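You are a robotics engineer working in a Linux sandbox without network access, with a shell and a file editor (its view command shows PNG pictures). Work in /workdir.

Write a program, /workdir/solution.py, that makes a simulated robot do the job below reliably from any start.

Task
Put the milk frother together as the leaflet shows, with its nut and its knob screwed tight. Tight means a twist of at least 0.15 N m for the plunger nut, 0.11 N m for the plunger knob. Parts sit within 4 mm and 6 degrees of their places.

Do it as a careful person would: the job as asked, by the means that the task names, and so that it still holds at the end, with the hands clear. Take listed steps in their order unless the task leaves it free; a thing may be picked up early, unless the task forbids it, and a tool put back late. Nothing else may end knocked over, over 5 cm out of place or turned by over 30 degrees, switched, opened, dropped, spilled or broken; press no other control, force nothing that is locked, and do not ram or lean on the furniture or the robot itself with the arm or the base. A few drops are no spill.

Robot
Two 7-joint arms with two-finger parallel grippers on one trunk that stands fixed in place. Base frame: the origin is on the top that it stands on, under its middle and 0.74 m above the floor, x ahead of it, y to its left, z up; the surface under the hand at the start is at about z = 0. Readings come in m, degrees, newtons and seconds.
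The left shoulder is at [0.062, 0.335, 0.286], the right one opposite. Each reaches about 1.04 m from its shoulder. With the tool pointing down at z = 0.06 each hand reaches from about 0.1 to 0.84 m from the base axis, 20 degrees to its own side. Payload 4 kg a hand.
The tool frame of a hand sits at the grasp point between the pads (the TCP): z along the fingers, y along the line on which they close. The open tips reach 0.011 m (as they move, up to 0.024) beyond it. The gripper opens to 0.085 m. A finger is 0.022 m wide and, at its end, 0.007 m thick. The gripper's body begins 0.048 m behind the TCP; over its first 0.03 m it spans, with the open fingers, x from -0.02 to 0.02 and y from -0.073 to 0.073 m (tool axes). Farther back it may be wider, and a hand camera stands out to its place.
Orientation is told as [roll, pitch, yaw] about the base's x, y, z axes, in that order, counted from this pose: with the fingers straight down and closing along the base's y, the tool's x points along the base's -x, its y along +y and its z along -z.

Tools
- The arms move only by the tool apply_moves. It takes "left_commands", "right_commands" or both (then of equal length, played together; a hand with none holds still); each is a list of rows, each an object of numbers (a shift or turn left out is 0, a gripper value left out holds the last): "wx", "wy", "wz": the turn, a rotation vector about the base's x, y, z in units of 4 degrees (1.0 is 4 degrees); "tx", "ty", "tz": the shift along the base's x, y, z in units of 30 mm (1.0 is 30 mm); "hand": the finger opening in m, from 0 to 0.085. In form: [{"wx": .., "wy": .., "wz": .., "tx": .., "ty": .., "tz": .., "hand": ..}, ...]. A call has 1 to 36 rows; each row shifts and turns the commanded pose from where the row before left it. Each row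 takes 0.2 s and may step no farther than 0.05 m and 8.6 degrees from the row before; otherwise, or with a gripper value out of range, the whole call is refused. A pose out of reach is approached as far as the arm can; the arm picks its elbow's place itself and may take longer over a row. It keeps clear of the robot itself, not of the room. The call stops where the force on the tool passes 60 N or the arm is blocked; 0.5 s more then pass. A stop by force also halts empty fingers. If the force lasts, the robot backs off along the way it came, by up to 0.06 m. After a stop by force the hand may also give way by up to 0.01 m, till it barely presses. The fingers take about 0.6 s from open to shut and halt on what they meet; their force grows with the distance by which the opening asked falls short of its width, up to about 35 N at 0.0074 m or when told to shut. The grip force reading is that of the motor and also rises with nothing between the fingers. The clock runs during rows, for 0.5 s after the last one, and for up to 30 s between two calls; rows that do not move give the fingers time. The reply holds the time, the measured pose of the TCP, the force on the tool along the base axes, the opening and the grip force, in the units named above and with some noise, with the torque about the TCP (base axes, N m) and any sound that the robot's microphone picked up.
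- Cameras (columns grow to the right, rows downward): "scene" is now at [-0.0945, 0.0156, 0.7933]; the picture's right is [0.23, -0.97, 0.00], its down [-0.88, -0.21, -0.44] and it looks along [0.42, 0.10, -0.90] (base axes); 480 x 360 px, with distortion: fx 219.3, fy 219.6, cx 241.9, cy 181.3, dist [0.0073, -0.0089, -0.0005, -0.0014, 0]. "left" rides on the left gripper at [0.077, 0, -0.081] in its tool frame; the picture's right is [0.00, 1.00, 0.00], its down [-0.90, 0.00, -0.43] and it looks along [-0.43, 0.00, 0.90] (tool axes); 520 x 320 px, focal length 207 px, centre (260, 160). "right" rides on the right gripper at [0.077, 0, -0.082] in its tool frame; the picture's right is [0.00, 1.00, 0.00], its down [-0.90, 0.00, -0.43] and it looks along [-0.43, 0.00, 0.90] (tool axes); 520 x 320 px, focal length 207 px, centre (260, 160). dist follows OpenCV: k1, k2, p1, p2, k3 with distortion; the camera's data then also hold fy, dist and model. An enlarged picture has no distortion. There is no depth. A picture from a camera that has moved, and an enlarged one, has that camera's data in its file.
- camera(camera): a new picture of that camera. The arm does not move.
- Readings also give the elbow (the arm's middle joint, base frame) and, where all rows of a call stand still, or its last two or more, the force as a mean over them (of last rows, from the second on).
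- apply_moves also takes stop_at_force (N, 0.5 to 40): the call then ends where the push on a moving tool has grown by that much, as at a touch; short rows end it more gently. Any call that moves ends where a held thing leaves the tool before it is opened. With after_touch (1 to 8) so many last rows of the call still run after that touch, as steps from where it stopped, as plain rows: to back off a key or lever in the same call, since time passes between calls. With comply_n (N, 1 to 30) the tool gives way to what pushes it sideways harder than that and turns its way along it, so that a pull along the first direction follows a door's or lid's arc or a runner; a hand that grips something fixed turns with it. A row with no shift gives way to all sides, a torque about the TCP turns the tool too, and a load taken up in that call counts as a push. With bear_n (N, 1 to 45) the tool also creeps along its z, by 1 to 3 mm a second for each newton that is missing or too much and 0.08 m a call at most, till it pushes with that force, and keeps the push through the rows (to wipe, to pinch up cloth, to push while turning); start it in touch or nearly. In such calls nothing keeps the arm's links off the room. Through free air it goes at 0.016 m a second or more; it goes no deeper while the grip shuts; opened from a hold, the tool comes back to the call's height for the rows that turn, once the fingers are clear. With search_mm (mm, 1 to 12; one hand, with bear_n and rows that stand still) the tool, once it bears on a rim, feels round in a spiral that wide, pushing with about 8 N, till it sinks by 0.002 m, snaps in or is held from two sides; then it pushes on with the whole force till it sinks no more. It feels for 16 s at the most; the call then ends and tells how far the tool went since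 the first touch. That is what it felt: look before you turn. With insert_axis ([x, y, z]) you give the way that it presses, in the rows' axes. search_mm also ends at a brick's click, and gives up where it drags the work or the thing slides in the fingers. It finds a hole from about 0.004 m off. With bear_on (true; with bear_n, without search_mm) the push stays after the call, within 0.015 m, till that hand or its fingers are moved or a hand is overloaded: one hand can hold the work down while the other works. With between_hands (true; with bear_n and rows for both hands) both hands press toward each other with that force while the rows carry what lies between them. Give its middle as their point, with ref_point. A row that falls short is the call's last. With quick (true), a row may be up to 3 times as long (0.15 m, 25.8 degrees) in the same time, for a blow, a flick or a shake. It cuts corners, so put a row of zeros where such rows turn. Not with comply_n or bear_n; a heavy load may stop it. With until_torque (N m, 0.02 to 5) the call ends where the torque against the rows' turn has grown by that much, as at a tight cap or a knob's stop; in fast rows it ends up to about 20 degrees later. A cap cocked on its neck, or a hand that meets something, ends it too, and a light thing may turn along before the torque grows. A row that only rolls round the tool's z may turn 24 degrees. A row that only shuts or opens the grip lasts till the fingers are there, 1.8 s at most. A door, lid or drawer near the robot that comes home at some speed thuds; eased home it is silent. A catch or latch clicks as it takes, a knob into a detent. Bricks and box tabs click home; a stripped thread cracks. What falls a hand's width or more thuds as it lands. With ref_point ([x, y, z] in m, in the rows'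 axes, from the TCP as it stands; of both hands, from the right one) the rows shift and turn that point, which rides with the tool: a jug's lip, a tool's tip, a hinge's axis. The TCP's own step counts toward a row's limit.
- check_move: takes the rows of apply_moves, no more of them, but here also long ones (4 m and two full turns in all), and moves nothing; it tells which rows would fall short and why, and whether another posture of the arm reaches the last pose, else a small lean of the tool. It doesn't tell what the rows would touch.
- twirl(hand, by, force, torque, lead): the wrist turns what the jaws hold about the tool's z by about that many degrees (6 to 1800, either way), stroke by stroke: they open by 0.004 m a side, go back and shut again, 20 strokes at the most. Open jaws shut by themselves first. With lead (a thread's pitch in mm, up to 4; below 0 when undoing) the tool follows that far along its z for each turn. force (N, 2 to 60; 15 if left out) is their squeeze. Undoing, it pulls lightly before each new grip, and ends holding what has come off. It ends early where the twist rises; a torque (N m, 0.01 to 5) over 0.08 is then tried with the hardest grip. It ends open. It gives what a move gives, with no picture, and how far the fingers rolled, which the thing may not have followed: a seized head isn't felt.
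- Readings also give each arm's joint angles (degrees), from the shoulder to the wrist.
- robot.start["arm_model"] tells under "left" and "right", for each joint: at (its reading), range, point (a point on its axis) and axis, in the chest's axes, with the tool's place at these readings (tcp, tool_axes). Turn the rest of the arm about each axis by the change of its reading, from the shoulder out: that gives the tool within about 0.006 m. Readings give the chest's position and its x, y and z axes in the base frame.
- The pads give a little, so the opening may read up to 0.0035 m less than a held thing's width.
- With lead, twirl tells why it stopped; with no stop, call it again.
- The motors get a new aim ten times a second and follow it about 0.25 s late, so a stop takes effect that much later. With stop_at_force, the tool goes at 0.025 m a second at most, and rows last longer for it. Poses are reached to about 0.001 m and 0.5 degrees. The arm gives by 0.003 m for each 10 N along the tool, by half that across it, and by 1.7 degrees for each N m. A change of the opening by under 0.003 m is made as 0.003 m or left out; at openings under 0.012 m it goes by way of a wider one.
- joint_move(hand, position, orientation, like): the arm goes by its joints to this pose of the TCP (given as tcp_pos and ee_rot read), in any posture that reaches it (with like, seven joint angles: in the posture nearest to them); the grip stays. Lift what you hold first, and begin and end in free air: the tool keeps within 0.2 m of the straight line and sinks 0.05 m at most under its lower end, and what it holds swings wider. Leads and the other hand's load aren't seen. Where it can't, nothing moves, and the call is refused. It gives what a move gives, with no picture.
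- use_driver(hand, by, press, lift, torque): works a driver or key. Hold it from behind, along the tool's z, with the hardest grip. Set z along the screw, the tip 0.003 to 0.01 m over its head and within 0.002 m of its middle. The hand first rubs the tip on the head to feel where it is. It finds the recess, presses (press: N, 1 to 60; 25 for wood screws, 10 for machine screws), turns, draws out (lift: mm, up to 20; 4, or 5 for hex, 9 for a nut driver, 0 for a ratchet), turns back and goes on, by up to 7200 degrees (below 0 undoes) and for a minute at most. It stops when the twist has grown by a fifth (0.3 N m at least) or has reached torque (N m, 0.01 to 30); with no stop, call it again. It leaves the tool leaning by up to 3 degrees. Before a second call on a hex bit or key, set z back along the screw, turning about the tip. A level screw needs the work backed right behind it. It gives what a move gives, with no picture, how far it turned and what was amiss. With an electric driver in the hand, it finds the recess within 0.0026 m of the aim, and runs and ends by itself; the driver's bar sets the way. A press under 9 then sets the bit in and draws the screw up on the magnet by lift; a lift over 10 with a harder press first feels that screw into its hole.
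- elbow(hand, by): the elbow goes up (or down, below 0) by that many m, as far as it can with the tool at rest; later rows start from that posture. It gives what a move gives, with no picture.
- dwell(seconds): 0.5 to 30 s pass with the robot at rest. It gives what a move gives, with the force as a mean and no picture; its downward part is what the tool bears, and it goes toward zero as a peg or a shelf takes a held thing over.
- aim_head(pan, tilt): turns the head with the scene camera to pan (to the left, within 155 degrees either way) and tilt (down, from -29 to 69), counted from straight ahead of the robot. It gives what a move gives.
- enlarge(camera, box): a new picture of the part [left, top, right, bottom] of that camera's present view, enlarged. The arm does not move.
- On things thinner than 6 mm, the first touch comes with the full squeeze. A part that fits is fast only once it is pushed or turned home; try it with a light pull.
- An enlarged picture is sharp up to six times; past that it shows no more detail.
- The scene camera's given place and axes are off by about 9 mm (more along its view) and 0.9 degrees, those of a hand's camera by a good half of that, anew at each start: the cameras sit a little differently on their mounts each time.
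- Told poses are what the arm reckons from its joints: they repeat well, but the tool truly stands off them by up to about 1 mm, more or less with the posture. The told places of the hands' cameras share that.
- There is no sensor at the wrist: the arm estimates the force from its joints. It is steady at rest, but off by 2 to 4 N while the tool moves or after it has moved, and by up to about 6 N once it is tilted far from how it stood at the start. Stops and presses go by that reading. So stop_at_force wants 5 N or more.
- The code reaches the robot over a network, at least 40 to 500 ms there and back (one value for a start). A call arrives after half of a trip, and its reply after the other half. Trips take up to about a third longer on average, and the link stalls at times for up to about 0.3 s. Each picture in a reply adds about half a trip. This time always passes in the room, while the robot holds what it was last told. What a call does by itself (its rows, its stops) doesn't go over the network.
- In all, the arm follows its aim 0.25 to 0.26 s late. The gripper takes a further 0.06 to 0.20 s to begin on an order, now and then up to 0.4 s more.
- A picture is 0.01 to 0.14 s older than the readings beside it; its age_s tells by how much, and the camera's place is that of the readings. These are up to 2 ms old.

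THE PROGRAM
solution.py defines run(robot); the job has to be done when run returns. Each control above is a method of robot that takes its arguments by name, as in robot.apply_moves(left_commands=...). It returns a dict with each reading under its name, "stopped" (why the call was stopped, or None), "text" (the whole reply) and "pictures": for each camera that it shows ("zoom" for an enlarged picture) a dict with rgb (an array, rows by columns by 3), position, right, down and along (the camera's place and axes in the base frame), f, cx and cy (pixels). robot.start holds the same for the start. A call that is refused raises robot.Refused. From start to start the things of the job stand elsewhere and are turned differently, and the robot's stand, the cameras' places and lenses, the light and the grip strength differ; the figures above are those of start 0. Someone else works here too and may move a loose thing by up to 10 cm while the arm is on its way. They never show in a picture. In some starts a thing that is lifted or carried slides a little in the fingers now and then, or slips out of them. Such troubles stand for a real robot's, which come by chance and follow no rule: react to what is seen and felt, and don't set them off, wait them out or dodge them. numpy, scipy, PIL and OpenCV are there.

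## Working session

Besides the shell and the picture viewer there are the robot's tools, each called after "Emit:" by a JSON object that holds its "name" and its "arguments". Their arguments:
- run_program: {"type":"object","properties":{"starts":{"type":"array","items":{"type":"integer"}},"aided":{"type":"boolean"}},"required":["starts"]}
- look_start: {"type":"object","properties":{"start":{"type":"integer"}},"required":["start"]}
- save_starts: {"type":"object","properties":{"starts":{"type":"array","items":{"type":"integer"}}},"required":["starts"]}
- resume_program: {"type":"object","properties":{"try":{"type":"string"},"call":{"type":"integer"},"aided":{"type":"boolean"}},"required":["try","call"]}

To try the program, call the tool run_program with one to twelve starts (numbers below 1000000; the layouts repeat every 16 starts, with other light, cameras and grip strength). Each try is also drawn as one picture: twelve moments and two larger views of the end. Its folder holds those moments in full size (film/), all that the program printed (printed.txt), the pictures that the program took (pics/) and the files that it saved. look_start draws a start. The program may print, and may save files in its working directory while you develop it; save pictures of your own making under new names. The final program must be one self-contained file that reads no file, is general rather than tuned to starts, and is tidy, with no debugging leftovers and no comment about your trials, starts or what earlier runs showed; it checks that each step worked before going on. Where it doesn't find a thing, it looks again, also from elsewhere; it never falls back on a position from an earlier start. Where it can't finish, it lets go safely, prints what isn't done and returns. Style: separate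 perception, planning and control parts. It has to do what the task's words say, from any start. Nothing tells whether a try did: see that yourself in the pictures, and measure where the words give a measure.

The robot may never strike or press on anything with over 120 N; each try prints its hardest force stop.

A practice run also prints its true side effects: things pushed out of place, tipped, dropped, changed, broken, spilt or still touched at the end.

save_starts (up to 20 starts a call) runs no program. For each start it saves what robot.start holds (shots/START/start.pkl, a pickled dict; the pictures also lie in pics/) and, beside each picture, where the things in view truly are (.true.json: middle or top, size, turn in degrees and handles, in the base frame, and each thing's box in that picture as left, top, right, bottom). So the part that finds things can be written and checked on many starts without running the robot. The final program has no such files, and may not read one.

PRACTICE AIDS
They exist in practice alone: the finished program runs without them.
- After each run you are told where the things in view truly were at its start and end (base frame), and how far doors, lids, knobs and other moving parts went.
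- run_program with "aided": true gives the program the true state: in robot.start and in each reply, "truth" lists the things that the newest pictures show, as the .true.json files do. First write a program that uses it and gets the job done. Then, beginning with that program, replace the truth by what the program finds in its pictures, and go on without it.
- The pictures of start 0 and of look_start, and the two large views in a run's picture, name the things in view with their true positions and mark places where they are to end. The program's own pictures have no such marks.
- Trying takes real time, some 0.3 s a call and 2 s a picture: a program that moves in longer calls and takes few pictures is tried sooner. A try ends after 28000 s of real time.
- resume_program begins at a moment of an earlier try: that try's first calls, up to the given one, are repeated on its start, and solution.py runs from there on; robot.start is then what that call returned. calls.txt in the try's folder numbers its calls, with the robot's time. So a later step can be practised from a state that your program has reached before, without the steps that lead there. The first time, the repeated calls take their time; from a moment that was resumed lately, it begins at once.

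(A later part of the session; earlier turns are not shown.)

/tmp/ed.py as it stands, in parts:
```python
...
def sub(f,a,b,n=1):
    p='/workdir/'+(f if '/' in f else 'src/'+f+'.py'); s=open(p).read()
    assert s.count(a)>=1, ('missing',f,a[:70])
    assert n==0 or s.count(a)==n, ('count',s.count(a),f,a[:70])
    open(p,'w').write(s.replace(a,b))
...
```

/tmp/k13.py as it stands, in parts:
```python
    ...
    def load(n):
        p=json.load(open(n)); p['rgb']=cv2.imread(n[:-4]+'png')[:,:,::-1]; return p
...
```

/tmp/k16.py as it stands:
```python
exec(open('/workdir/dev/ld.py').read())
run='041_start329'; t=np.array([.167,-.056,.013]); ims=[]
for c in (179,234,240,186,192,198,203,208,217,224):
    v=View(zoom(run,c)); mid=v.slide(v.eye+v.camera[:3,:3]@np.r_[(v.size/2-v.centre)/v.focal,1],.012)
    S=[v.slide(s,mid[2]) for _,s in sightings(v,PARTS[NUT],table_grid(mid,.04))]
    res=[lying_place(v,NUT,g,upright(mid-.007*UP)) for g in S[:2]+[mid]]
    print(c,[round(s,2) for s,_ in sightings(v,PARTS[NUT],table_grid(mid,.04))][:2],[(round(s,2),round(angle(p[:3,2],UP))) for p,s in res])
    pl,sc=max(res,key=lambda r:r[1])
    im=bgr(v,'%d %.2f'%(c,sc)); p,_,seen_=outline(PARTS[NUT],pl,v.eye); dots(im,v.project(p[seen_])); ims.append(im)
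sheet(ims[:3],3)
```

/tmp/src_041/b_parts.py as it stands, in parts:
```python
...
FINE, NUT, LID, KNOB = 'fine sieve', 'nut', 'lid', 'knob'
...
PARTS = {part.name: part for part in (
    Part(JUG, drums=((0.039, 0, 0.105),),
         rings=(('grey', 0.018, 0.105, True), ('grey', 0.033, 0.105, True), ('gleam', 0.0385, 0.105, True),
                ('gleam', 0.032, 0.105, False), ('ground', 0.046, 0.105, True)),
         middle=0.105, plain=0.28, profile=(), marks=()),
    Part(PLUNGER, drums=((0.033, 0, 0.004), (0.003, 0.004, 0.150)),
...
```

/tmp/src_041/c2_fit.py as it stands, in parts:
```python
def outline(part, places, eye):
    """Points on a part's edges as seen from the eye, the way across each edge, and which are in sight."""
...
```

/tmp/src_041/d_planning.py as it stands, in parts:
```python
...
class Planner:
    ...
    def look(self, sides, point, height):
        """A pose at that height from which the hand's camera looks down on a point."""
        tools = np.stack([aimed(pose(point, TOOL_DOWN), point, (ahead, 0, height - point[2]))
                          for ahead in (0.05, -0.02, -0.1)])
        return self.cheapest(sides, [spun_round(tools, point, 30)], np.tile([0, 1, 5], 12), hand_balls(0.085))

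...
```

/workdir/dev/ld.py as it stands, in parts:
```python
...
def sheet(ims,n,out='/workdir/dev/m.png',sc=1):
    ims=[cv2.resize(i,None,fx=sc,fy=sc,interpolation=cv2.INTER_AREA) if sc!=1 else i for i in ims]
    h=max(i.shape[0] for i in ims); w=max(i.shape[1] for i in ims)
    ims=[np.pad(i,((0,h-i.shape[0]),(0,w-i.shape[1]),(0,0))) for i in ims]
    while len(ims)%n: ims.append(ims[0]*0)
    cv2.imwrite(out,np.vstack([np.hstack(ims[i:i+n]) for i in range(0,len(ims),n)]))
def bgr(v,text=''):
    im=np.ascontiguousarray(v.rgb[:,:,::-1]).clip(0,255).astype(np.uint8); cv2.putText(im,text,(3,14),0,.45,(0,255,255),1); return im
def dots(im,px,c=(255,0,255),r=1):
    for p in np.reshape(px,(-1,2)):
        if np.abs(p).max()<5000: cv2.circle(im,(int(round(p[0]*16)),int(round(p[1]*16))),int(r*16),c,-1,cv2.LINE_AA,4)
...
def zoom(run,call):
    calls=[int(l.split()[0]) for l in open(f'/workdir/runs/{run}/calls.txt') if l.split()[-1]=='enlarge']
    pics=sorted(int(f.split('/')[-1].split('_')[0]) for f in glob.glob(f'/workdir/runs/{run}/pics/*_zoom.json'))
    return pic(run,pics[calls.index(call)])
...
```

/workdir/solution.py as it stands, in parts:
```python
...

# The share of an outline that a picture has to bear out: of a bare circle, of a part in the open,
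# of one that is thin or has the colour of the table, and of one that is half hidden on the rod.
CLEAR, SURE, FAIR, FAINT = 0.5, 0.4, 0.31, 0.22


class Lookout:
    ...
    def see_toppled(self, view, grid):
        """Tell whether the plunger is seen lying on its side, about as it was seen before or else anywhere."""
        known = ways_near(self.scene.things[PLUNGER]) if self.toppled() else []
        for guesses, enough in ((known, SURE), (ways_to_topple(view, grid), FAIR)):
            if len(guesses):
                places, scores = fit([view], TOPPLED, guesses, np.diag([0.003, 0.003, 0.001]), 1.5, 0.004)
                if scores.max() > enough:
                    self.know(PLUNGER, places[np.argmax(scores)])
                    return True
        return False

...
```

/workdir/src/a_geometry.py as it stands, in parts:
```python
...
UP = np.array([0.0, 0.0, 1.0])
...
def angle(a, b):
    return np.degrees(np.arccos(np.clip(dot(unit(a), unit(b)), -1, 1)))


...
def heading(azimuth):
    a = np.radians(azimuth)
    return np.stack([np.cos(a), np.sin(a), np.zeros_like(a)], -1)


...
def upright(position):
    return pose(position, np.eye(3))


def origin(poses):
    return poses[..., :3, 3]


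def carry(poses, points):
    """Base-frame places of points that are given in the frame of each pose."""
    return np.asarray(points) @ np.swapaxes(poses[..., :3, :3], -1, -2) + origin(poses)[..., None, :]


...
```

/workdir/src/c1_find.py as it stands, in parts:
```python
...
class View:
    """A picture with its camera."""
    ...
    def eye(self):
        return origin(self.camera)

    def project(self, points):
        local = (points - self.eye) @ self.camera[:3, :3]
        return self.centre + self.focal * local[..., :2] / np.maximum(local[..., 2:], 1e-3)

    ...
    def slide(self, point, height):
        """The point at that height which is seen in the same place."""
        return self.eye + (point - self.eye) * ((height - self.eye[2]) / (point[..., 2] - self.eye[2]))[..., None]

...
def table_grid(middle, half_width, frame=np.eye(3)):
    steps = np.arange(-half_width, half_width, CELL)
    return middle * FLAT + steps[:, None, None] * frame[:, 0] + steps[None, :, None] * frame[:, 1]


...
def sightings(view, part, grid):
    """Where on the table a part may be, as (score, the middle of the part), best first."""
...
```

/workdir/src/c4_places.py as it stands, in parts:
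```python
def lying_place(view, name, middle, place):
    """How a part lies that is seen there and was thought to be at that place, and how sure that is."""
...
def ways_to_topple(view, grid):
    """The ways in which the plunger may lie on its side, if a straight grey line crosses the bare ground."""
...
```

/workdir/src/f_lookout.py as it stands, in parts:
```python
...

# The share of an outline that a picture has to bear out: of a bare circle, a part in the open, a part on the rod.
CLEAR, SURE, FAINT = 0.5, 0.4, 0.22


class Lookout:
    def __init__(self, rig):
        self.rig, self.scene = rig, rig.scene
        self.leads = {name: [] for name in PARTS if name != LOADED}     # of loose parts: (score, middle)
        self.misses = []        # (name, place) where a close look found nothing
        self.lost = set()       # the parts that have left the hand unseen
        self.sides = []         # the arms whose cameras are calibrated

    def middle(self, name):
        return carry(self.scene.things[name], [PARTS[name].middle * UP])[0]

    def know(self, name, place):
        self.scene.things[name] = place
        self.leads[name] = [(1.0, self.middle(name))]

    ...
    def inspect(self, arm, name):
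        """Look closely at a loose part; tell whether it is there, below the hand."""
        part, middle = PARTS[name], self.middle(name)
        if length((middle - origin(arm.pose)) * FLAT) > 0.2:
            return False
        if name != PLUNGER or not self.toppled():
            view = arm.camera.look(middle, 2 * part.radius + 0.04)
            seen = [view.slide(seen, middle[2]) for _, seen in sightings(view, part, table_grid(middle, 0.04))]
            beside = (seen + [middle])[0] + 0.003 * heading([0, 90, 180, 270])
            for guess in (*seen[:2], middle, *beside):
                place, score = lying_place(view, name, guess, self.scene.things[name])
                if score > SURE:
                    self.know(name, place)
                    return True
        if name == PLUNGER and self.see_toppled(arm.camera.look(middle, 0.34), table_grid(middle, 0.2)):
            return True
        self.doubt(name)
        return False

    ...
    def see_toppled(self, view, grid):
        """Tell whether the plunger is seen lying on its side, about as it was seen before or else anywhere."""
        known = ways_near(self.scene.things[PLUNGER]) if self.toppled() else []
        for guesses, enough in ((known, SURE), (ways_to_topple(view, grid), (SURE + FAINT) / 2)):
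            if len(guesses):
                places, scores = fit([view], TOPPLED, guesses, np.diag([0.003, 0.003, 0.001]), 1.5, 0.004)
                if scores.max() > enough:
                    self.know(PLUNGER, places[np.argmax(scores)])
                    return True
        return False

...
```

```bash
cd /workdir; cat src/c1_find.py; (time timeout 200 python /tmp/k16.py)
```

```text
# ======================================================================================
# Perception
# ======================================================================================

# Colours, as the logarithms of red over green and of blue over green.
HUES = {'grey': (0.04, -0.01), 'green': (-0.19, -0.20), 'wood': (0.25, -0.33),
        'red': (0.62, -0.03), 'yellow': (0.28, -0.85), 'blue': (-0.25, 0.36)}
CELL = 0.002                # of the maps that show the table from above


def hues(rgb):
    logs = np.log(rgb + 4)
    return logs[..., ::2] - logs[..., 1:2]


def warmth(rgb):
    """The knob has more of this than the table, in shade as in light."""
    return hues(rgb) @ np.float32([0.5, -1])


def off_colour(rgb):
    """How far the pixels are from being grey, green and wood, as most of any picture is."""
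    return hues(cv2.blur(rgb, (5, 5))[::6, ::6]).reshape(-1, 1, 2) - np.float32(list(HUES.values())[:3])


def colour_cast(picture):
    """The cast of a camera, from a wide picture."""
    off = off_colour(np.asarray(picture['rgb'], np.float32))[::3]
    casts = np.mgrid[-0.4:0.41:0.02, -0.4:0.41:0.02].reshape(2, -1).T
    misses = cdist(casts, off.reshape(-1, 2)).reshape(len(casts), -1, 3).min(-1)
    return casts[np.argmax(np.exp(-(misses / 0.06) ** 2 / 2).mean(1) - 0.3 * length(casts))]


def white_balanced(rgb, cast):
    """The picture without its own colour cast, which is near that of its camera."""
    off = off_colour(rgb)
    red, blue = np.median(off[np.arange(len(off)), length(off - cast).argmin(1)], 0)
    return rgb * np.exp(np.float32([-red, 0, -blue]))


def corrected(camera, errors, tcp):
    """A camera's true pose. The errors are its shift (mm) and turn on the hand, then the slant of the hand."""
    return turned(camera, errors[6:], tcp) @ pose(errors[:3] / 1000, rotation(errors[3:6]))


class View:
    """A picture with its camera."""

    def __init__(self, picture, errors=np.zeros(9), tcp=np.zeros(3), cast=np.zeros(2)):
        self.told, self.tcp = pose(picture['position'], axes(picture['along'], picture['right'])), tcp
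        self.camera = corrected(self.told, errors, tcp)
        self.rgb = white_balanced(np.asarray(picture['rgb'], np.float32), cast)
        self.focal, self.centre = picture['f'], np.array([picture['cx'], picture['cy']])
        self.size = np.array(self.rgb.shape[1::-1])
        self.blurs = {}

    @property
    def eye(self):
        return origin(self.camera)

    def project(self, points):
        local = (points - self.eye) @ self.camera[:3, :3]
        return self.centre + self.focal * local[..., :2] / np.maximum(local[..., 2:], 1e-3)

    def shows(self, points):
        pixels = self.project(points)
        return ((pixels > 1) & (pixels < self.size - 2)).all(-1)

    def sample(self, image, points, outside=cv2.BORDER_CONSTANT):
        """The values of an image of this view at points in space."""
        pixels = self.project(points).reshape(-1, 2).astype(np.float32)
        padded = np.resize(pixels, (len(pixels) // 1024 + 1, 1024, 2))
        values = cv2.remap(image, padded, None, cv2.INTER_LINEAR, borderMode=outside)
        return values.reshape(-1, *image.shape[2:])[:len(pixels)].reshape(points.shape[:-1] + image.shape[2:])

    def blurred(self, width):
        width = max(0.8, round(float(width) * 2) / 2)
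        if width not in self.blurs:
            self.blurs[width] = cv2.GaussianBlur(self.rgb, (0, 0), width)
        return self.blurs[width]

    def of_warmth(self):
        """The same view in shades of warmth, with the table a middle grey."""
        view = copy(self)
        view.rgb, view.blurs = np.dstack([np.maximum(400 * warmth(self.rgb) - 100, 0)] * 3), {}
        return view

    def slide(self, point, height):
        """The point at that height which is seen in the same place."""
        return self.eye + (point - self.eye) * ((height - self.eye[2]) / (point[..., 2] - self.eye[2]))[..., None]

    @cached_property
    def kinds(self):
        """For each kind of surface, how much each pixel looks like it (0 to 1)."""
        logs = np.log(self.blurred(0.8) + 4)
        nearness = -np.sum((hues(self.blurred(0.8))[..., None, :] - np.float32(list(HUES.values()))) ** 2, -1) / 0.02
        shares = np.exp(nearness - nearness.max(-1, keepdims=True))
        kinds = dict(zip(HUES, np.moveaxis(shares / shares.sum(-1, keepdims=True), -1, 0).copy()))
        kinds['ground'] = kinds['green'] + kinds['wood']
        light = logs.max(-1)
        usual = np.average(light, weights=kinds['ground'] + 1e-6)
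        kinds['black'] = kinds['grey'] * np.clip((usual - light - 0.05) / 0.3, 0, 1)
        lines = cv2.morphologyEx(logs.min(-1), cv2.MORPH_TOPHAT, np.ones((9, 9), np.uint8))
        kinds['gleam'] = cv2.dilate(np.clip(lines / 0.25, 0, 1), np.ones((2, 2), np.uint8))
        return {kind: np.float32(image) for kind, image in kinds.items()}


def table_grid(middle, half_width, frame=np.eye(3)):
    steps = np.arange(-half_width, half_width, CELL)
    return middle * FLAT + steps[:, None, None] * frame[:, 0] + steps[None, :, None] * frame[:, 1]


def ring_mean(image, radius):
    size = int(radius / CELL) + 2
    rows, columns = np.mgrid[-size:size + 1, -size:size + 1]
    ring = np.clip(1 - np.abs(np.hypot(rows, columns) - radius / CELL), 0, None)
    return cv2.filter2D(image, -1, np.float32(ring / ring.sum()), borderType=cv2.BORDER_CONSTANT)


def line_mean(image, bearing, aside):
    ends = (np.outer((-0.06, 0.06), heading(bearing)) + aside * heading(bearing + 90))[:, 1::-1] / CELL
    line = cv2.line(np.zeros((71, 71), np.float32), *np.int32(np.round(35 + ends)).tolist(), 1)
    return cv2.filter2D(image, -1, line / line.sum(), borderType=cv2.BORDER_CONSTANT)


def roundness(view, centres, radius):
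    """How well the picture shows a ball at each of these places, by its outline and by its warmth."""
    sight = np.swapaxes(axes(centres - view.eye, view.camera[:3, 0]), -1, -2)
    outward, along = (heading(np.arange(start, start + 360, 18)) @ sight for start in (0, 90))
    outline = centres[..., None, :] + radius * outward

    def either_side(image, way):
        return [view.sample(image, outline + side * way, cv2.BORDER_REPLICATE) for side in (-1, 1)]

    across, along = (length(after - before) / (before.mean(-1) + 20)
                     for before, after in (either_side(view.blurred(0.8), 0.0013 * way) for way in (outward, along)))
    inside, outside = either_side(warmth(view.blurred(1.5)), 0.0045 * outward)
    warmer = np.clip((inside.mean(-1) - np.percentile(outside, 95, axis=-1)) / 0.1, 0, 1)
    return (np.mean((across - along) / (across + along + 0.05), -1) + warmer) / 2


def sightings(view, part, grid):
    """Where on the table a part may be, as (score, the middle of the part), best first."""
    scores = np.ones(grid.shape[:2], np.float32)
    for kind, radius, height, wanted in part.rings:
        seen = view.sample(view.kinds[kind], grid + (height + BOARD_TOP / 2) * UP)
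        share = np.clip(ring_mean(seen, radius), 0, 1)
        scores *= share if wanted else 1 - share
    middles = grid + (part.middle + BOARD_TOP / 2) * UP
    if part.name == KNOB:
        scores[scores < 0.4] = 0
        scores[scores > 0] *= roundness(view, middles[scores > 0], part.radius)
    smooth = cv2.GaussianBlur(scores, (0, 0), 1.5) if part.reversible else scores
    peaks = np.argwhere((smooth == cv2.dilate(smooth, np.ones((15, 15), np.uint8))) & (scores > 0.03))
    found = [(float(scores[row, column]), middles[row, column]) for row, column in peaks]
    return sorted(found, key=lambda sighting: -sighting[0])[:8]


class Board:
    """The green board: x along it, y towards the back of the table."""

    def __init__(self, view):
        grid = table_grid(np.array([0.35, 0.0, 0.0]), 0.7) + BOARD_TOP * UP
        green = cv2.morphologyEx(np.uint8(view.sample(view.kinds['green'], grid) > 0.5),
                                 cv2.MORPH_OPEN, np.ones((9, 9), np.uint8))
        count, labels, stats, _ = cv2.connectedComponentsWithStats(cv2.dilate(green, np.ones((21, 21), np.uint8)))
        if count < 2:
            raise Trouble('the board is not in view')
        points = grid[(labels == 1 + stats[1:, cv2.CC_STAT_AREA].argmax()) & (green > 0)] * FLAT
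        frames = rotation(np.arange(-180, 0, 0.5)[:, None] * UP)
        low, high = np.percentile(points[::5] @ frames, (0.3, 99.7), axis=1)
        spans = (high - low)[:, :2]
        best = np.argmin(spans.prod(-1) + (spans[:, 0] < spans[:, 1]))
        self.place = pose(frames[best] @ (low + high)[best] / 2, frames[best])
        self.half_size = spans[best] / 2
        if (spans[best] < 0.8 * BOARD_SIZE).any():
            raise Trouble('the board is not wholly in view')

    def outside(self, points):
        """Signed distance to the outline, positive beside the board."""
        return outside_box(np.abs((points - origin(self.place)) @ self.place[:3, :2]) - self.half_size)

    def edge_points(self, view):
        """Where the view shows green next to wood near the outline, in the board's frame, and which way is out."""
        outward = heading([[0], [90], [180], [270]]) * np.ones((25, 1))
        spots = (outward + np.linspace(-0.9, 0.9, 25)[:, None] * np.cross(UP, outward)) * np.r_[self.half_size, 0]
        spots[..., 2] = BOARD_TOP * (dot(carry(np.linalg.inv(self.place), [view.eye]) - spots, outward) < 0)
        steps = np.arange(-0.04, 0.04, 0.001)
        lines = carry(self.place, spots[..., None, :] + steps[:, None] * outward[..., None, :])
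        green, wood = (uniform_filter1d(view.sample(view.kinds[kind], lines), 9) for kind in ('green', 'wood'))
        edges = green[..., :-8] * wood[..., 8:]
        seen = edges.max(-1) > 0.5
        seen &= seen.sum(1, keepdims=True) > 5
        return (spots + steps[edges.argmax(-1) + 4, None] * outward)[seen], outward[seen]

    def refine(self, view):
        """Shift, turn and size the outline to what a calibrated camera shows of it."""
        points, outward = self.edge_points(view)

        def changed(values):
            return pose(np.r_[0.02 * values[:2], 0], rotation(values[2] * UP)), self.half_size + 0.004 * values[3:]

        def misses(values):
            place, half_size = changed(values)
            return dot((points - origin(place)) @ place[:3, :3], outward) - np.abs(outward[:, :2]) @ half_size

        values = robust_fit(lambda values: np.r_[misses(values) / 0.002, values], np.zeros(5))
        place, self.half_size = changed(values)
        self.place = self.place @ place


class Backdrop:
    """Where the free table ends behind the board: at the leaflet's foot, or else at the wall."""

    HALF_WIDTH = 0.6

    def __init__(self, view, board):
        self.board = board
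        grid = table_grid(origin(board.place), self.HALF_WIDTH, board.place[:3, :3])
        covered = cv2.medianBlur(np.uint8(view.sample(1 - view.kinds['ground'], grid) > 0.5), 25)
        bare = cv2.morphologyEx((1 - covered) * view.shows(grid), cv2.MORPH_OPEN, np.ones((25, 25), np.uint8))
        self.bare = grid[::5, ::5][bare[::5, ::5] > 0]
        covered = cv2.morphologyEx(covered, cv2.MORPH_OPEN, np.ones((55, 21), np.uint8))
        behind = np.arange(covered.shape[1]) * CELL - self.HALF_WIDTH
        feet = np.where(covered & (behind > board.half_size[1]), behind, self.HALF_WIDTH).min(1)
        self.feet = cv2.erode(feet[None], np.ones((1, 41), np.uint8))[0]

    def depth(self, points):
        """How far points are behind that line."""
        local = (points[..., :3] - origin(self.board.place)) @ self.board.place[:3, :2]
        return local[..., 1] - np.interp((local[..., 0] + self.HALF_WIDTH) / CELL,
                                         np.arange(len(self.feet)), self.feet)


179 [0.76] [(np.float64(0.35), 66), (np.float64(0.31), 24)]
234 [0.72] [(np.float64(0.55), 89), (np.float64(0.6), 90)]
240 [0.75] [(np.float64(0.3), 0), (np.float64(0.53), 90)]
186 [] [(np.float64(0.18), 0)]
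192 [0.45, 0.44] [(np.float64(0.24), 86), (np.float64(0.27), 71), (np.float64(0.26), 67)]
198 [0.46] [(np.float64(0.23), 88), (np.float64(0.19), 40)]
203 [0.45] [(np.float64(0.23), 85), (np.float64(0.21), 87)]
208 [0.44] [(np.float64(0.39), 63), (np.float64(0.39), 63)]
217 [0.36, 0.28] [(np.float64(0.28), 88), (np.float64(0.29), 58), (np.float64(0.24), 0)]
224 [0.35, 0.19] [(np.float64(0.32), 89), (np.float64(0.32), 90), (np.float64(0.27), 86)]
real	0m19.941s
user	0m19.393s
sys	0m1.471s
```

```bash
cd /workdir; cat > /tmp/k18.py <<'E'
exec(open('/workdir/dev/ld.py').read())
run='041_start329'; ims=[]
for c in (179,234,240,186,192,198,203,208,217,224):
    v=View(zoom(run,c)); mid=v.slide(v.eye+v.camera[:3,:3]@np.r_[(v.size/2-v.centre)/v.focal,1],.012)
    S=[v.slide(s,mid[2]) for _,s in sightings(v,PARTS[NUT],table_grid(mid,.04))]
    res=[lying_place(v,NUT,g,upright(mid-.007*UP)) for g in (*S[:2],mid,*((S+[mid])[0]+.003*heading([0,90,180,270])))]
    print(c,[(round(float(s),2),round(angle(p[:3,2],UP))) for p,s in res],flush=True)
    pl,sc=max(res,key=lambda r:r[1])
    im=bgr(v,'%d %.2f'%(c,sc)); p,_,seen_=outline(PARTS[NUT],pl,v.eye); dots(im,v.project(p[seen_])); ims.append(im)
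sheet(ims,4)
E
time timeout 300 python /tmp/k18.py
```

```text
179 [(0.35, 66), (0.31, 24), (0.37, 67), (0.38, 60), (0.51, 89), (0.52, 89)]
234 [(0.55, 89), (0.6, 90), (0.6, 90), (0.47, 88), (0.53, 89), (0.5, 87)]
240 [(0.3, 0), (0.53, 90), (0.55, 90), (0.55, 90), (0.32, 0), (0.32, 53)]
186 [(0.18, 0), (0.17, 0), (0.17, 0), (0.17, 0), (0.17, 0)]
192 [(0.24, 86), (0.27, 71), (0.26, 67), (0.26, 72), (0.26, 70), (0.27, 72), (0.23, 0)]
198 [(0.23, 88), (0.19, 40), (0.22, 87), (0.23, 87), (0.23, 87), (0.23, 86)]
203 [(0.23, 85), (0.21, 87), (0.23, 85), (0.23, 85), (0.23, 84), (0.23, 86)]
208 [(0.39, 63), (0.39, 63), (0.37, 61), (0.38, 83), (0.38, 84), (0.38, 63)]
217 [(0.28, 88), (0.29, 58), (0.24, 0), (0.27, 0), (0.25, 89), (0.25, 0), (0.3, 89)]
224 [(0.32, 89), (0.32, 90), (0.27, 86), (0.32, 86), (0.26, 76), (0.25, 78), (0.3, 88)]
real	1m14.628s
user	1m12.057s
sys	0m5.377s
```

```bash
cd /workdir; grep -n "plain" src/b_parts.py; cat > /tmp/e1.py <<'E'
exec(open('/tmp/ed.py').read())
sub('f_lookout','''# The share of an outline that a picture has to bear out: of a bare circle, a part in the open, a part on the rod.
CLEAR, SURE, FAINT = 0.5, 0.4, 0.22
''','''# The share of an outline that a picture has to bear out: of a bare circle, of a part in the open,
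# of one that is thin or has the colour of the table, and of one that is half hidden on the rod.
CLEAR, SURE, FAIR, FAINT = 0.5, 0.4, 0.31, 0.22
''')
sub('f_lookout','(ways_to_topple(view, grid), (SURE + FAINT) / 2)','(ways_to_topple(view, grid), FAIR)')
sub('f_lookout','''            view = arm.camera.look(middle, 2 * part.radius + 0.04)
            seen = [view.slide(seen, middle[2]) for _, seen in sightings(view, part, table_grid(middle, 0.04))]
            beside = (seen + [middle])[0] + 0.003 * heading([0, 90, 180, 270])
            for guess in (*seen[:2], middle, *beside):
                place, score = lying_place(view, name, guess, self.scene.things[name])
                if score > SURE:
                    self.know(name, place)
                    return True
''','''            view = arm.camera.look(middle, 2 * part.radius + 0.04)
            place = place_near(view, name, middle, self.scene.things[name])
            if place is not None:
                self.know(name, place)
                return True
''')
sub('f_lookout','''class Lookout:
''','''def place_near(view, name, middle, place):
    """How a part lies that was thought to have that middle and place, or None if a close view doesn't show it."""
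    found = sightings(view, PARTS[name], table_grid(middle, 0.04))[:2]
    guesses = [view.slide(seen, middle[2]) for _, seen in found] + [middle]
    enough, best = FAIR if name == KNOB and found and found[0][0] > FAIR else SURE, None
    for guess in (*guesses, *(guesses[0] + 0.003 * heading([0, 90, 180, 270]))):
        fitted, score = lying_place(view, name, guess, place)
        if score > enough:
            enough, best = score, fitted
        if score > SURE:
            break
    return best


class Lookout:
''')
E
python /tmp/e1.py; awk 'length>120' src/*; sed -n 1,104p src/b_parts.py
```

```text
14:    plain: float            # the score from which those rings leave no doubt
44:                middle=0.004, plain=0.55,
54:                middle=height / 2, plain=0.75,
65:         middle=0.105, plain=0.28, profile=(), marks=()),
69:         middle=0.004, plain=0.35, profile=((0.0327, 0), (0.0327, 0.003)), marks=((0.02885, 0.003, 1),),
74:         middle=0.029, plain=0.55, profile=((0.0338, 0.026), (0.0338, 0.0294)), marks=((0.0288, 0.0294, 1),),
83:         middle=0.011, plain=0.65, profile=((0.041, 0.008), (0.041, 0.0108), (0.0117, 0.0145), (0.0117, 0.0265)),
87:         middle=0.012, plain=0.48,
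# The parts. Each has its own frame: the origin in the middle of its underside, z along its bore.

JUG, PLUNGER, COARSE, SPACER = 'jug', 'plunger', 'coarse sieve', 'spacer'
FINE, NUT, LID, KNOB = 'fine sieve', 'nut', 'lid', 'knob'
LOADED = 'plunger with its sieves'


@dataclass(frozen=True)
class Part:
    name: str
    drums: tuple            # cylinders that hold it: radius, bottom, top
    rings: tuple            # what tells it from afar: kind of surface, radius, height, whether it is there
    middle: float           # the height at which those rings place it
    plain: float            # the score from which those rings leave no doubt
    profile: tuple          # its outline from the bottom up: radius, height
    marks: tuple            # circles on its faces: radius, height, which way the face looks
    grip: float = 0.0       # height of the middle of the stretch that the pads take
    reach: float = 0.0      # how far the fingertips may go below that
    width: float = 0.0      # its width there
    disc: float = 0.0       # top of the disc that the fingertips stay above
    lean: float = 4.0       # how far the hand may lean from its axis to fit it, or to right it
    tilts: tuple = ()       # at which it may come to rest, other than upright
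    drops: tuple = (0, 10, 20, 30)      # tilts at which it may be put down
    slant: float = 66.0     # how far from the vertical the hand may be to put it down
    fallen: dict = None     # what differs for taking it when it has fallen over
    reversible: bool = False

    @property
    def radius(self):
        return max(drum[0] for drum in self.drums)

    @property
    def colour(self):
        return self.rings[0][0]

    def as_it_lies(self, place):
        return replace(self, **self.fallen) if self.fallen and angle(place[:3, 2], UP) > 45 else self


def sieve(name, colour):
    """One that lies on its hub is taken across its rim, turned on edge and let fall the right way up."""
    return Part(name, drums=((0.034, 0, 0.004), (0.010, 0.004, 0.011)),
                rings=((colour, 0.031, 0.004, True), (colour, 0.006, 0.010, True), (colour, 0.042, 0, False)),
                middle=0.004, plain=0.55,
                profile=((0.0338, 0), (0.0338, 0.0034), (0.0098, 0.0034), (0.0098, 0.0107)),
                marks=((0.0288, 0.0034, 1), (0.0032, 0.011, 1), (0.0288, 0, -1), (0.0098, 0, -1), (0.0032, 0, -1)),
                grip=0.0075, reach=0.0025, width=0.020, disc=0.004, lean=37, tilts=(14, 166, 180),
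                fallen=dict(grip=0.002, width=0.0676, disc=0, lean=127, drops=(55, 60, 65, 70, 180)))


def collar(name, colour, radius, height, chamfer, reach):
    return Part(name, drums=((radius, 0, height),),
                rings=((colour, 0.6 * radius, height / 2, True), ('ground', radius + 0.009, height / 2, True)),
                middle=height / 2, plain=0.75,
                profile=((radius - chamfer, 0), (radius, chamfer), (radius, height - chamfer),
                         (radius - chamfer, height)),
                marks=((0.0033, 0, -1), (0.0033, height, 1)),
                grip=height / 2, reach=reach, width=2 * radius, lean=37, tilts=(20, 40, 65, 90), reversible=True)


PARTS = {part.name: part for part in (
    Part(JUG, drums=((0.039, 0, 0.105),),
         rings=(('grey', 0.018, 0.105, True), ('grey', 0.033, 0.105, True), ('gleam', 0.0385, 0.105, True),
                ('gleam', 0.032, 0.105, False), ('ground', 0.046, 0.105, True)),
         middle=0.105, plain=0.28, profile=(), marks=()),
    Part(PLUNGER, drums=((0.033, 0, 0.004), (0.003, 0.004, 0.150)),
         rings=(('grey', 0.031, 0.004, True), ('gleam', 0.031, 0.004, True), ('grey', 0.004, 0.004, True),
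                ('ground', 0.022, 0.004, True), ('ground', 0.039, 0.004, True)),
         middle=0.004, plain=0.35, profile=((0.0327, 0), (0.0327, 0.003)), marks=((0.02885, 0.003, 1),),
         grip=0.136, reach=0.014, width=0.006, lean=25,
         fallen=dict(grip=0.09, reach=0.006, lean=95, slant=106, drops=(0, 10, 20, 101))),
    Part(LOADED, drums=((0.034, 0, 0.030), (0.013, 0.030, 0.057), (0.003, 0.057, 0.150)),
         rings=(('blue', 0.031, 0.029, True), ('blue', 0.042, 0.029, False), ('blue', 0.006, 0.029, False)),
         middle=0.029, plain=0.55, profile=((0.0338, 0.026), (0.0338, 0.0294)), marks=((0.0288, 0.0294, 1),),
         grip=0.136, reach=0.014, width=0.006, lean=12),
    sieve(COARSE, 'red'),
    collar(SPACER, 'yellow', 0.009, 0.011, chamfer=0.0006, reach=0.0035),
    sieve(FINE, 'blue'),
    collar(NUT, 'black', 0.0128, 0.014, chamfer=0.001, reach=0.0045),
    Part(LID, drums=((0.036, 0, 0.008), (0.041, 0.008, 0.011), (0.012, 0.011, 0.027)),
         rings=(('black', 0.012, 0.011, True), ('black', 0.024, 0.011, True), ('black', 0.034, 0.011, True),
                ('gleam', 0.042, 0.011, False), ('ground', 0.048, 0.011, True)),
         middle=0.011, plain=0.65, profile=((0.041, 0.008), (0.041, 0.0108), (0.0117, 0.0145), (0.0117, 0.0265)),
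         marks=((0.0038, 0.027, 1),), grip=0.021, reach=0.0055, width=0.024, disc=0.0145, lean=37, tilts=(14,)),
    Part(KNOB, drums=((0.015, 0, 0.026),),
         rings=(('wood', 0.004, 0.011, True), ('wood', 0.010, 0.011, True), ('black', 0.021, 0.011, False)),
         middle=0.012, plain=0.48,
         profile=((0.009, 0), (0.0135, 0.0048), (0.015, 0.012), (0.0135, 0.020), (0.0085, 0.0248), (0.0005, 0.026)),
         marks=((0.0033, 0, -1),), grip=0.012, reach=0.008, width=0.030, tilts=(47, 78, 101, 136, 172),
         drops=(0, 10, 20, 30, 60, 90)))}
ROD_END = replace(PARTS[PLUNGER], middle=0.150, profile=((0.003, 0.138), (0.003, 0.148), (0.002, 0.150)), marks=())
TOPPLED = replace(PARTS[PLUNGER], middle=0.075, profile=PARTS[PLUNGER].profile + ((0.003, 0.003), (0.003, 0.150)))
JUG_TOP = replace(PARTS[JUG], rings=tuple(('ground', radius, 0.105, radius > 0.04) for radius in (0.02, 0.034, 0.047)))
ROD_LENGTH = 0.150
SEATS = {COARSE: 0.004, SPACER: 0.015, FINE: 0.026, NUT: 0.037, LID: 0.093, KNOB: 0.139}     # up the plunger
NUT_THREAD = 0.006          # how far above its seat the nut meets its thread
MESH_PITCH = 0.0019         # of the fine sieve
BOARD_SIZE = np.array([0.46, 0.21])
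BOARD_TOP = 0.010
JUG_FLOOR = 0.004
RIM_HEIGHT = 0.105
LID_RISE = 0.0025           # of the lid's edge over the rim
HANDLE = (0.056, 0.022, 0.015, 0.100)       # distance from the jug's axis, radius, bottom, top
```

```bash
cd /workdir; cat > /tmp/k19.py <<'E'
exec(open('/workdir/dev/ld.py').read())
D=pickle.load(open('/tmp/knobs.pkl','rb'))
sel=[d for d in D if (d['run'],d['c']) not in (('041_start324',408),('036_start140',413))]
if sys.argv[1]=='true': sel=[d for d in sel if d['true'] and d['t'][2]<.02 and d['run'][:3] in('041','040')][::2]
else: sel=[d for d in sel if not d['true']][::3]
print(len(sel),flush=True)
for d in sel:
    v=View.__new__(View); v.__dict__=dict(d['v']); v.rgb=np.float32(v.rgb); v.blurs={}
    mid=d['t'] if d['true'] else v.slide(v.eye+v.camera[:3,:3]@np.r_[(v.size/2-v.centre)/v.focal,1],.012)
    t=time.time(); S=sightings(v,PARTS[KNOB],table_grid(mid,.04)); pl=place_near(v,KNOB,mid,upright(mid-.012*UP))
    print(d['run'],d['c'],round(S[0][0],2) if S else 0,None if pl is None else ((carry(pl,[.013*UP])[0]-mid)*1e3).round(1),None if pl is None else round(angle(pl[:3,2],UP)),round(time.time()-t,1),flush=True)
E
(timeout 110 python /tmp/k19.py true > /tmp/k19a.txt 2>&1 &) ; timeout 110 python /tmp/k19.py false; cat /tmp/k19a.txt
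```

```text
10
034_start113 439 0.15 None None 26.2
034_start113 457 0.14 None None 27.1
040_start310 434 0.16 None None 26.6
040_start310 450 0.12 None None 23.3
7
040_start310 429 0.75 [1.6 0.8 0. ] 0 4.1
040_start312 404 0.69 [0.1 0.9 0. ] 0 4.5
040_start317 375 0.54 [ 0.4 -0.3 -0.1] 136 4.2
040_start320 405 0.66 [ 0.  -1.7  0. ] 0 4.3
041_start324 414 0.78 [-2.7 -2.6 10. ] 0 3.8
041_start328 407 0.66 [-1.7  1.1  0. ] 0 4.5
041_start328 469 0.68 [ 1.7 -0.2  0. ] 0 4.4
```

```bash
cd /workdir; cat > /tmp/e2.py <<'E'
exec(open('/tmp/ed.py').read())
sub('f_lookout','''    enough, best = FAIR if name == KNOB and found and found[0][0] > FAIR else SURE, None
    for guess in (*guesses, *(guesses[0] + 0.003 * heading([0, 90, 180, 270]))):
''','''    likely = bool(found) and found[0][0] > FAIR
    if likely:
        guesses.extend(guesses[0] + 0.003 * heading([0, 90, 180, 270]))
    best, enough = None, FAIR if likely and name == KNOB else SURE
    for guess in guesses:
''')
sub('f_lookout','enough, best = score, fitted','best, enough = fitted, score')
E
python /tmp/e2.py; awk 'length>120' src/*; sed -n 1,32p src/f_lookout.py
cat > /tmp/k20.py <<'E'
exec(open('/workdir/dev/ld.py').read())
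D=pickle.load(open('/tmp/knobs.pkl','rb')); ims=[]
for d in D:
    if d['run']=='041_start324':
        v=View.__new__(View); v.__dict__=dict(d['v']); v.rgb=np.float32(v.rgb); v.blurs={}
        print(d['c'],d['t'],d['true'],v.eye.round(3))
        if d['c']==408: continue
        pl=place_near(v,KNOB,d['t'],upright(d['t']-.012*UP))
        im=bgr(v,str(d['c']))
        if pl is not None:
            print(origin(pl)); p,_,s=outline(PARTS[KNOB],pl,v.eye); dots(im,v.project(p[s]))
        ims.append(im)
sheet(ims,3)
E
timeout 100 python /tmp/k20.py
```

```text
# ======================================================================================
# Looking: the cameras keep the scene up to date
# ======================================================================================

# The share of an outline that a picture has to bear out: of a bare circle, of a part in the open,
# of one that is thin or has the colour of the table, and of one that is half hidden on the rod.
CLEAR, SURE, FAIR, FAINT = 0.5, 0.4, 0.31, 0.22


def place_near(view, name, middle, place):
    """How a part lies that was thought to have that middle and place, or None if a close view doesn't show it."""
    found = sightings(view, PARTS[name], table_grid(middle, 0.04))[:2]
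    guesses = [view.slide(seen, middle[2]) for _, seen in found] + [middle]
    likely = bool(found) and found[0][0] > FAIR
    if likely:
        guesses.extend(guesses[0] + 0.003 * heading([0, 90, 180, 270]))
    best, enough = None, FAIR if likely and name == KNOB else SURE
    for guess in guesses:
        fitted, score = lying_place(view, name, guess, place)
        if score > enough:
            best, enough = fitted, score
        if score > SURE:
            break
    return best


class Lookout:
    def __init__(self, rig):
        self.rig, self.scene = rig, rig.scene
        self.leads = {name: [] for name in PARTS if name != LOADED}     # of loose parts: (score, middle)
        self.misses = []        # (name, place) where a close look found nothing
        self.lost = set()       # the parts that have left the hand unseen
408 [ 0.137 -0.082  0.013] True [0.53  0.329 0.411]
414 [ 0.137 -0.082  0.013] True [0.077 0.012 0.411]
[ 0.1343 -0.0846  0.01  ]
419 [ 0.137 -0.082  0.013] False [0.07  0.017 0.412]
424 [ 0.137 -0.082  0.013] False [0.529 0.307 0.411]
429 [ 0.137 -0.082  0.013] False [0.468 0.381 0.411]
435 [ 0.137 -0.082  0.013] False [0.184 0.05  0.092]
443 [ 0.137 -0.082  0.013] False [ 0.289 -0.121  0.411]
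[ 0.1348 -0.0862  0.0166]
448 [ 0.137 -0.082  0.013] False [ 0.305 -0.119  0.412]
453 [ 0.137 -0.082  0.013] False [0.172 0.153 0.411]
459 [ 0.137 -0.082  0.013] False [0.117 0.261 0.411]
465 [ 0.137 -0.082  0.013] False [0.466 0.382 0.411]
470 [ 0.137 -0.082  0.013] False [ 0.187 -0.038  0.411]
475 [ 0.137 -0.082  0.013] False [0.498 0.355 0.411]
482 [ 0.137 -0.082  0.013] False [ 0.181 -0.122  0.411]
486 [ 0.137 -0.082  0.013] False [-0.129  0.151  0.321]
493 [ 0.137 -0.082  0.013] False [0.416 0.398 0.411]
496 [ 0.137 -0.082  0.013] False [0.654 0.153 0.321]
```

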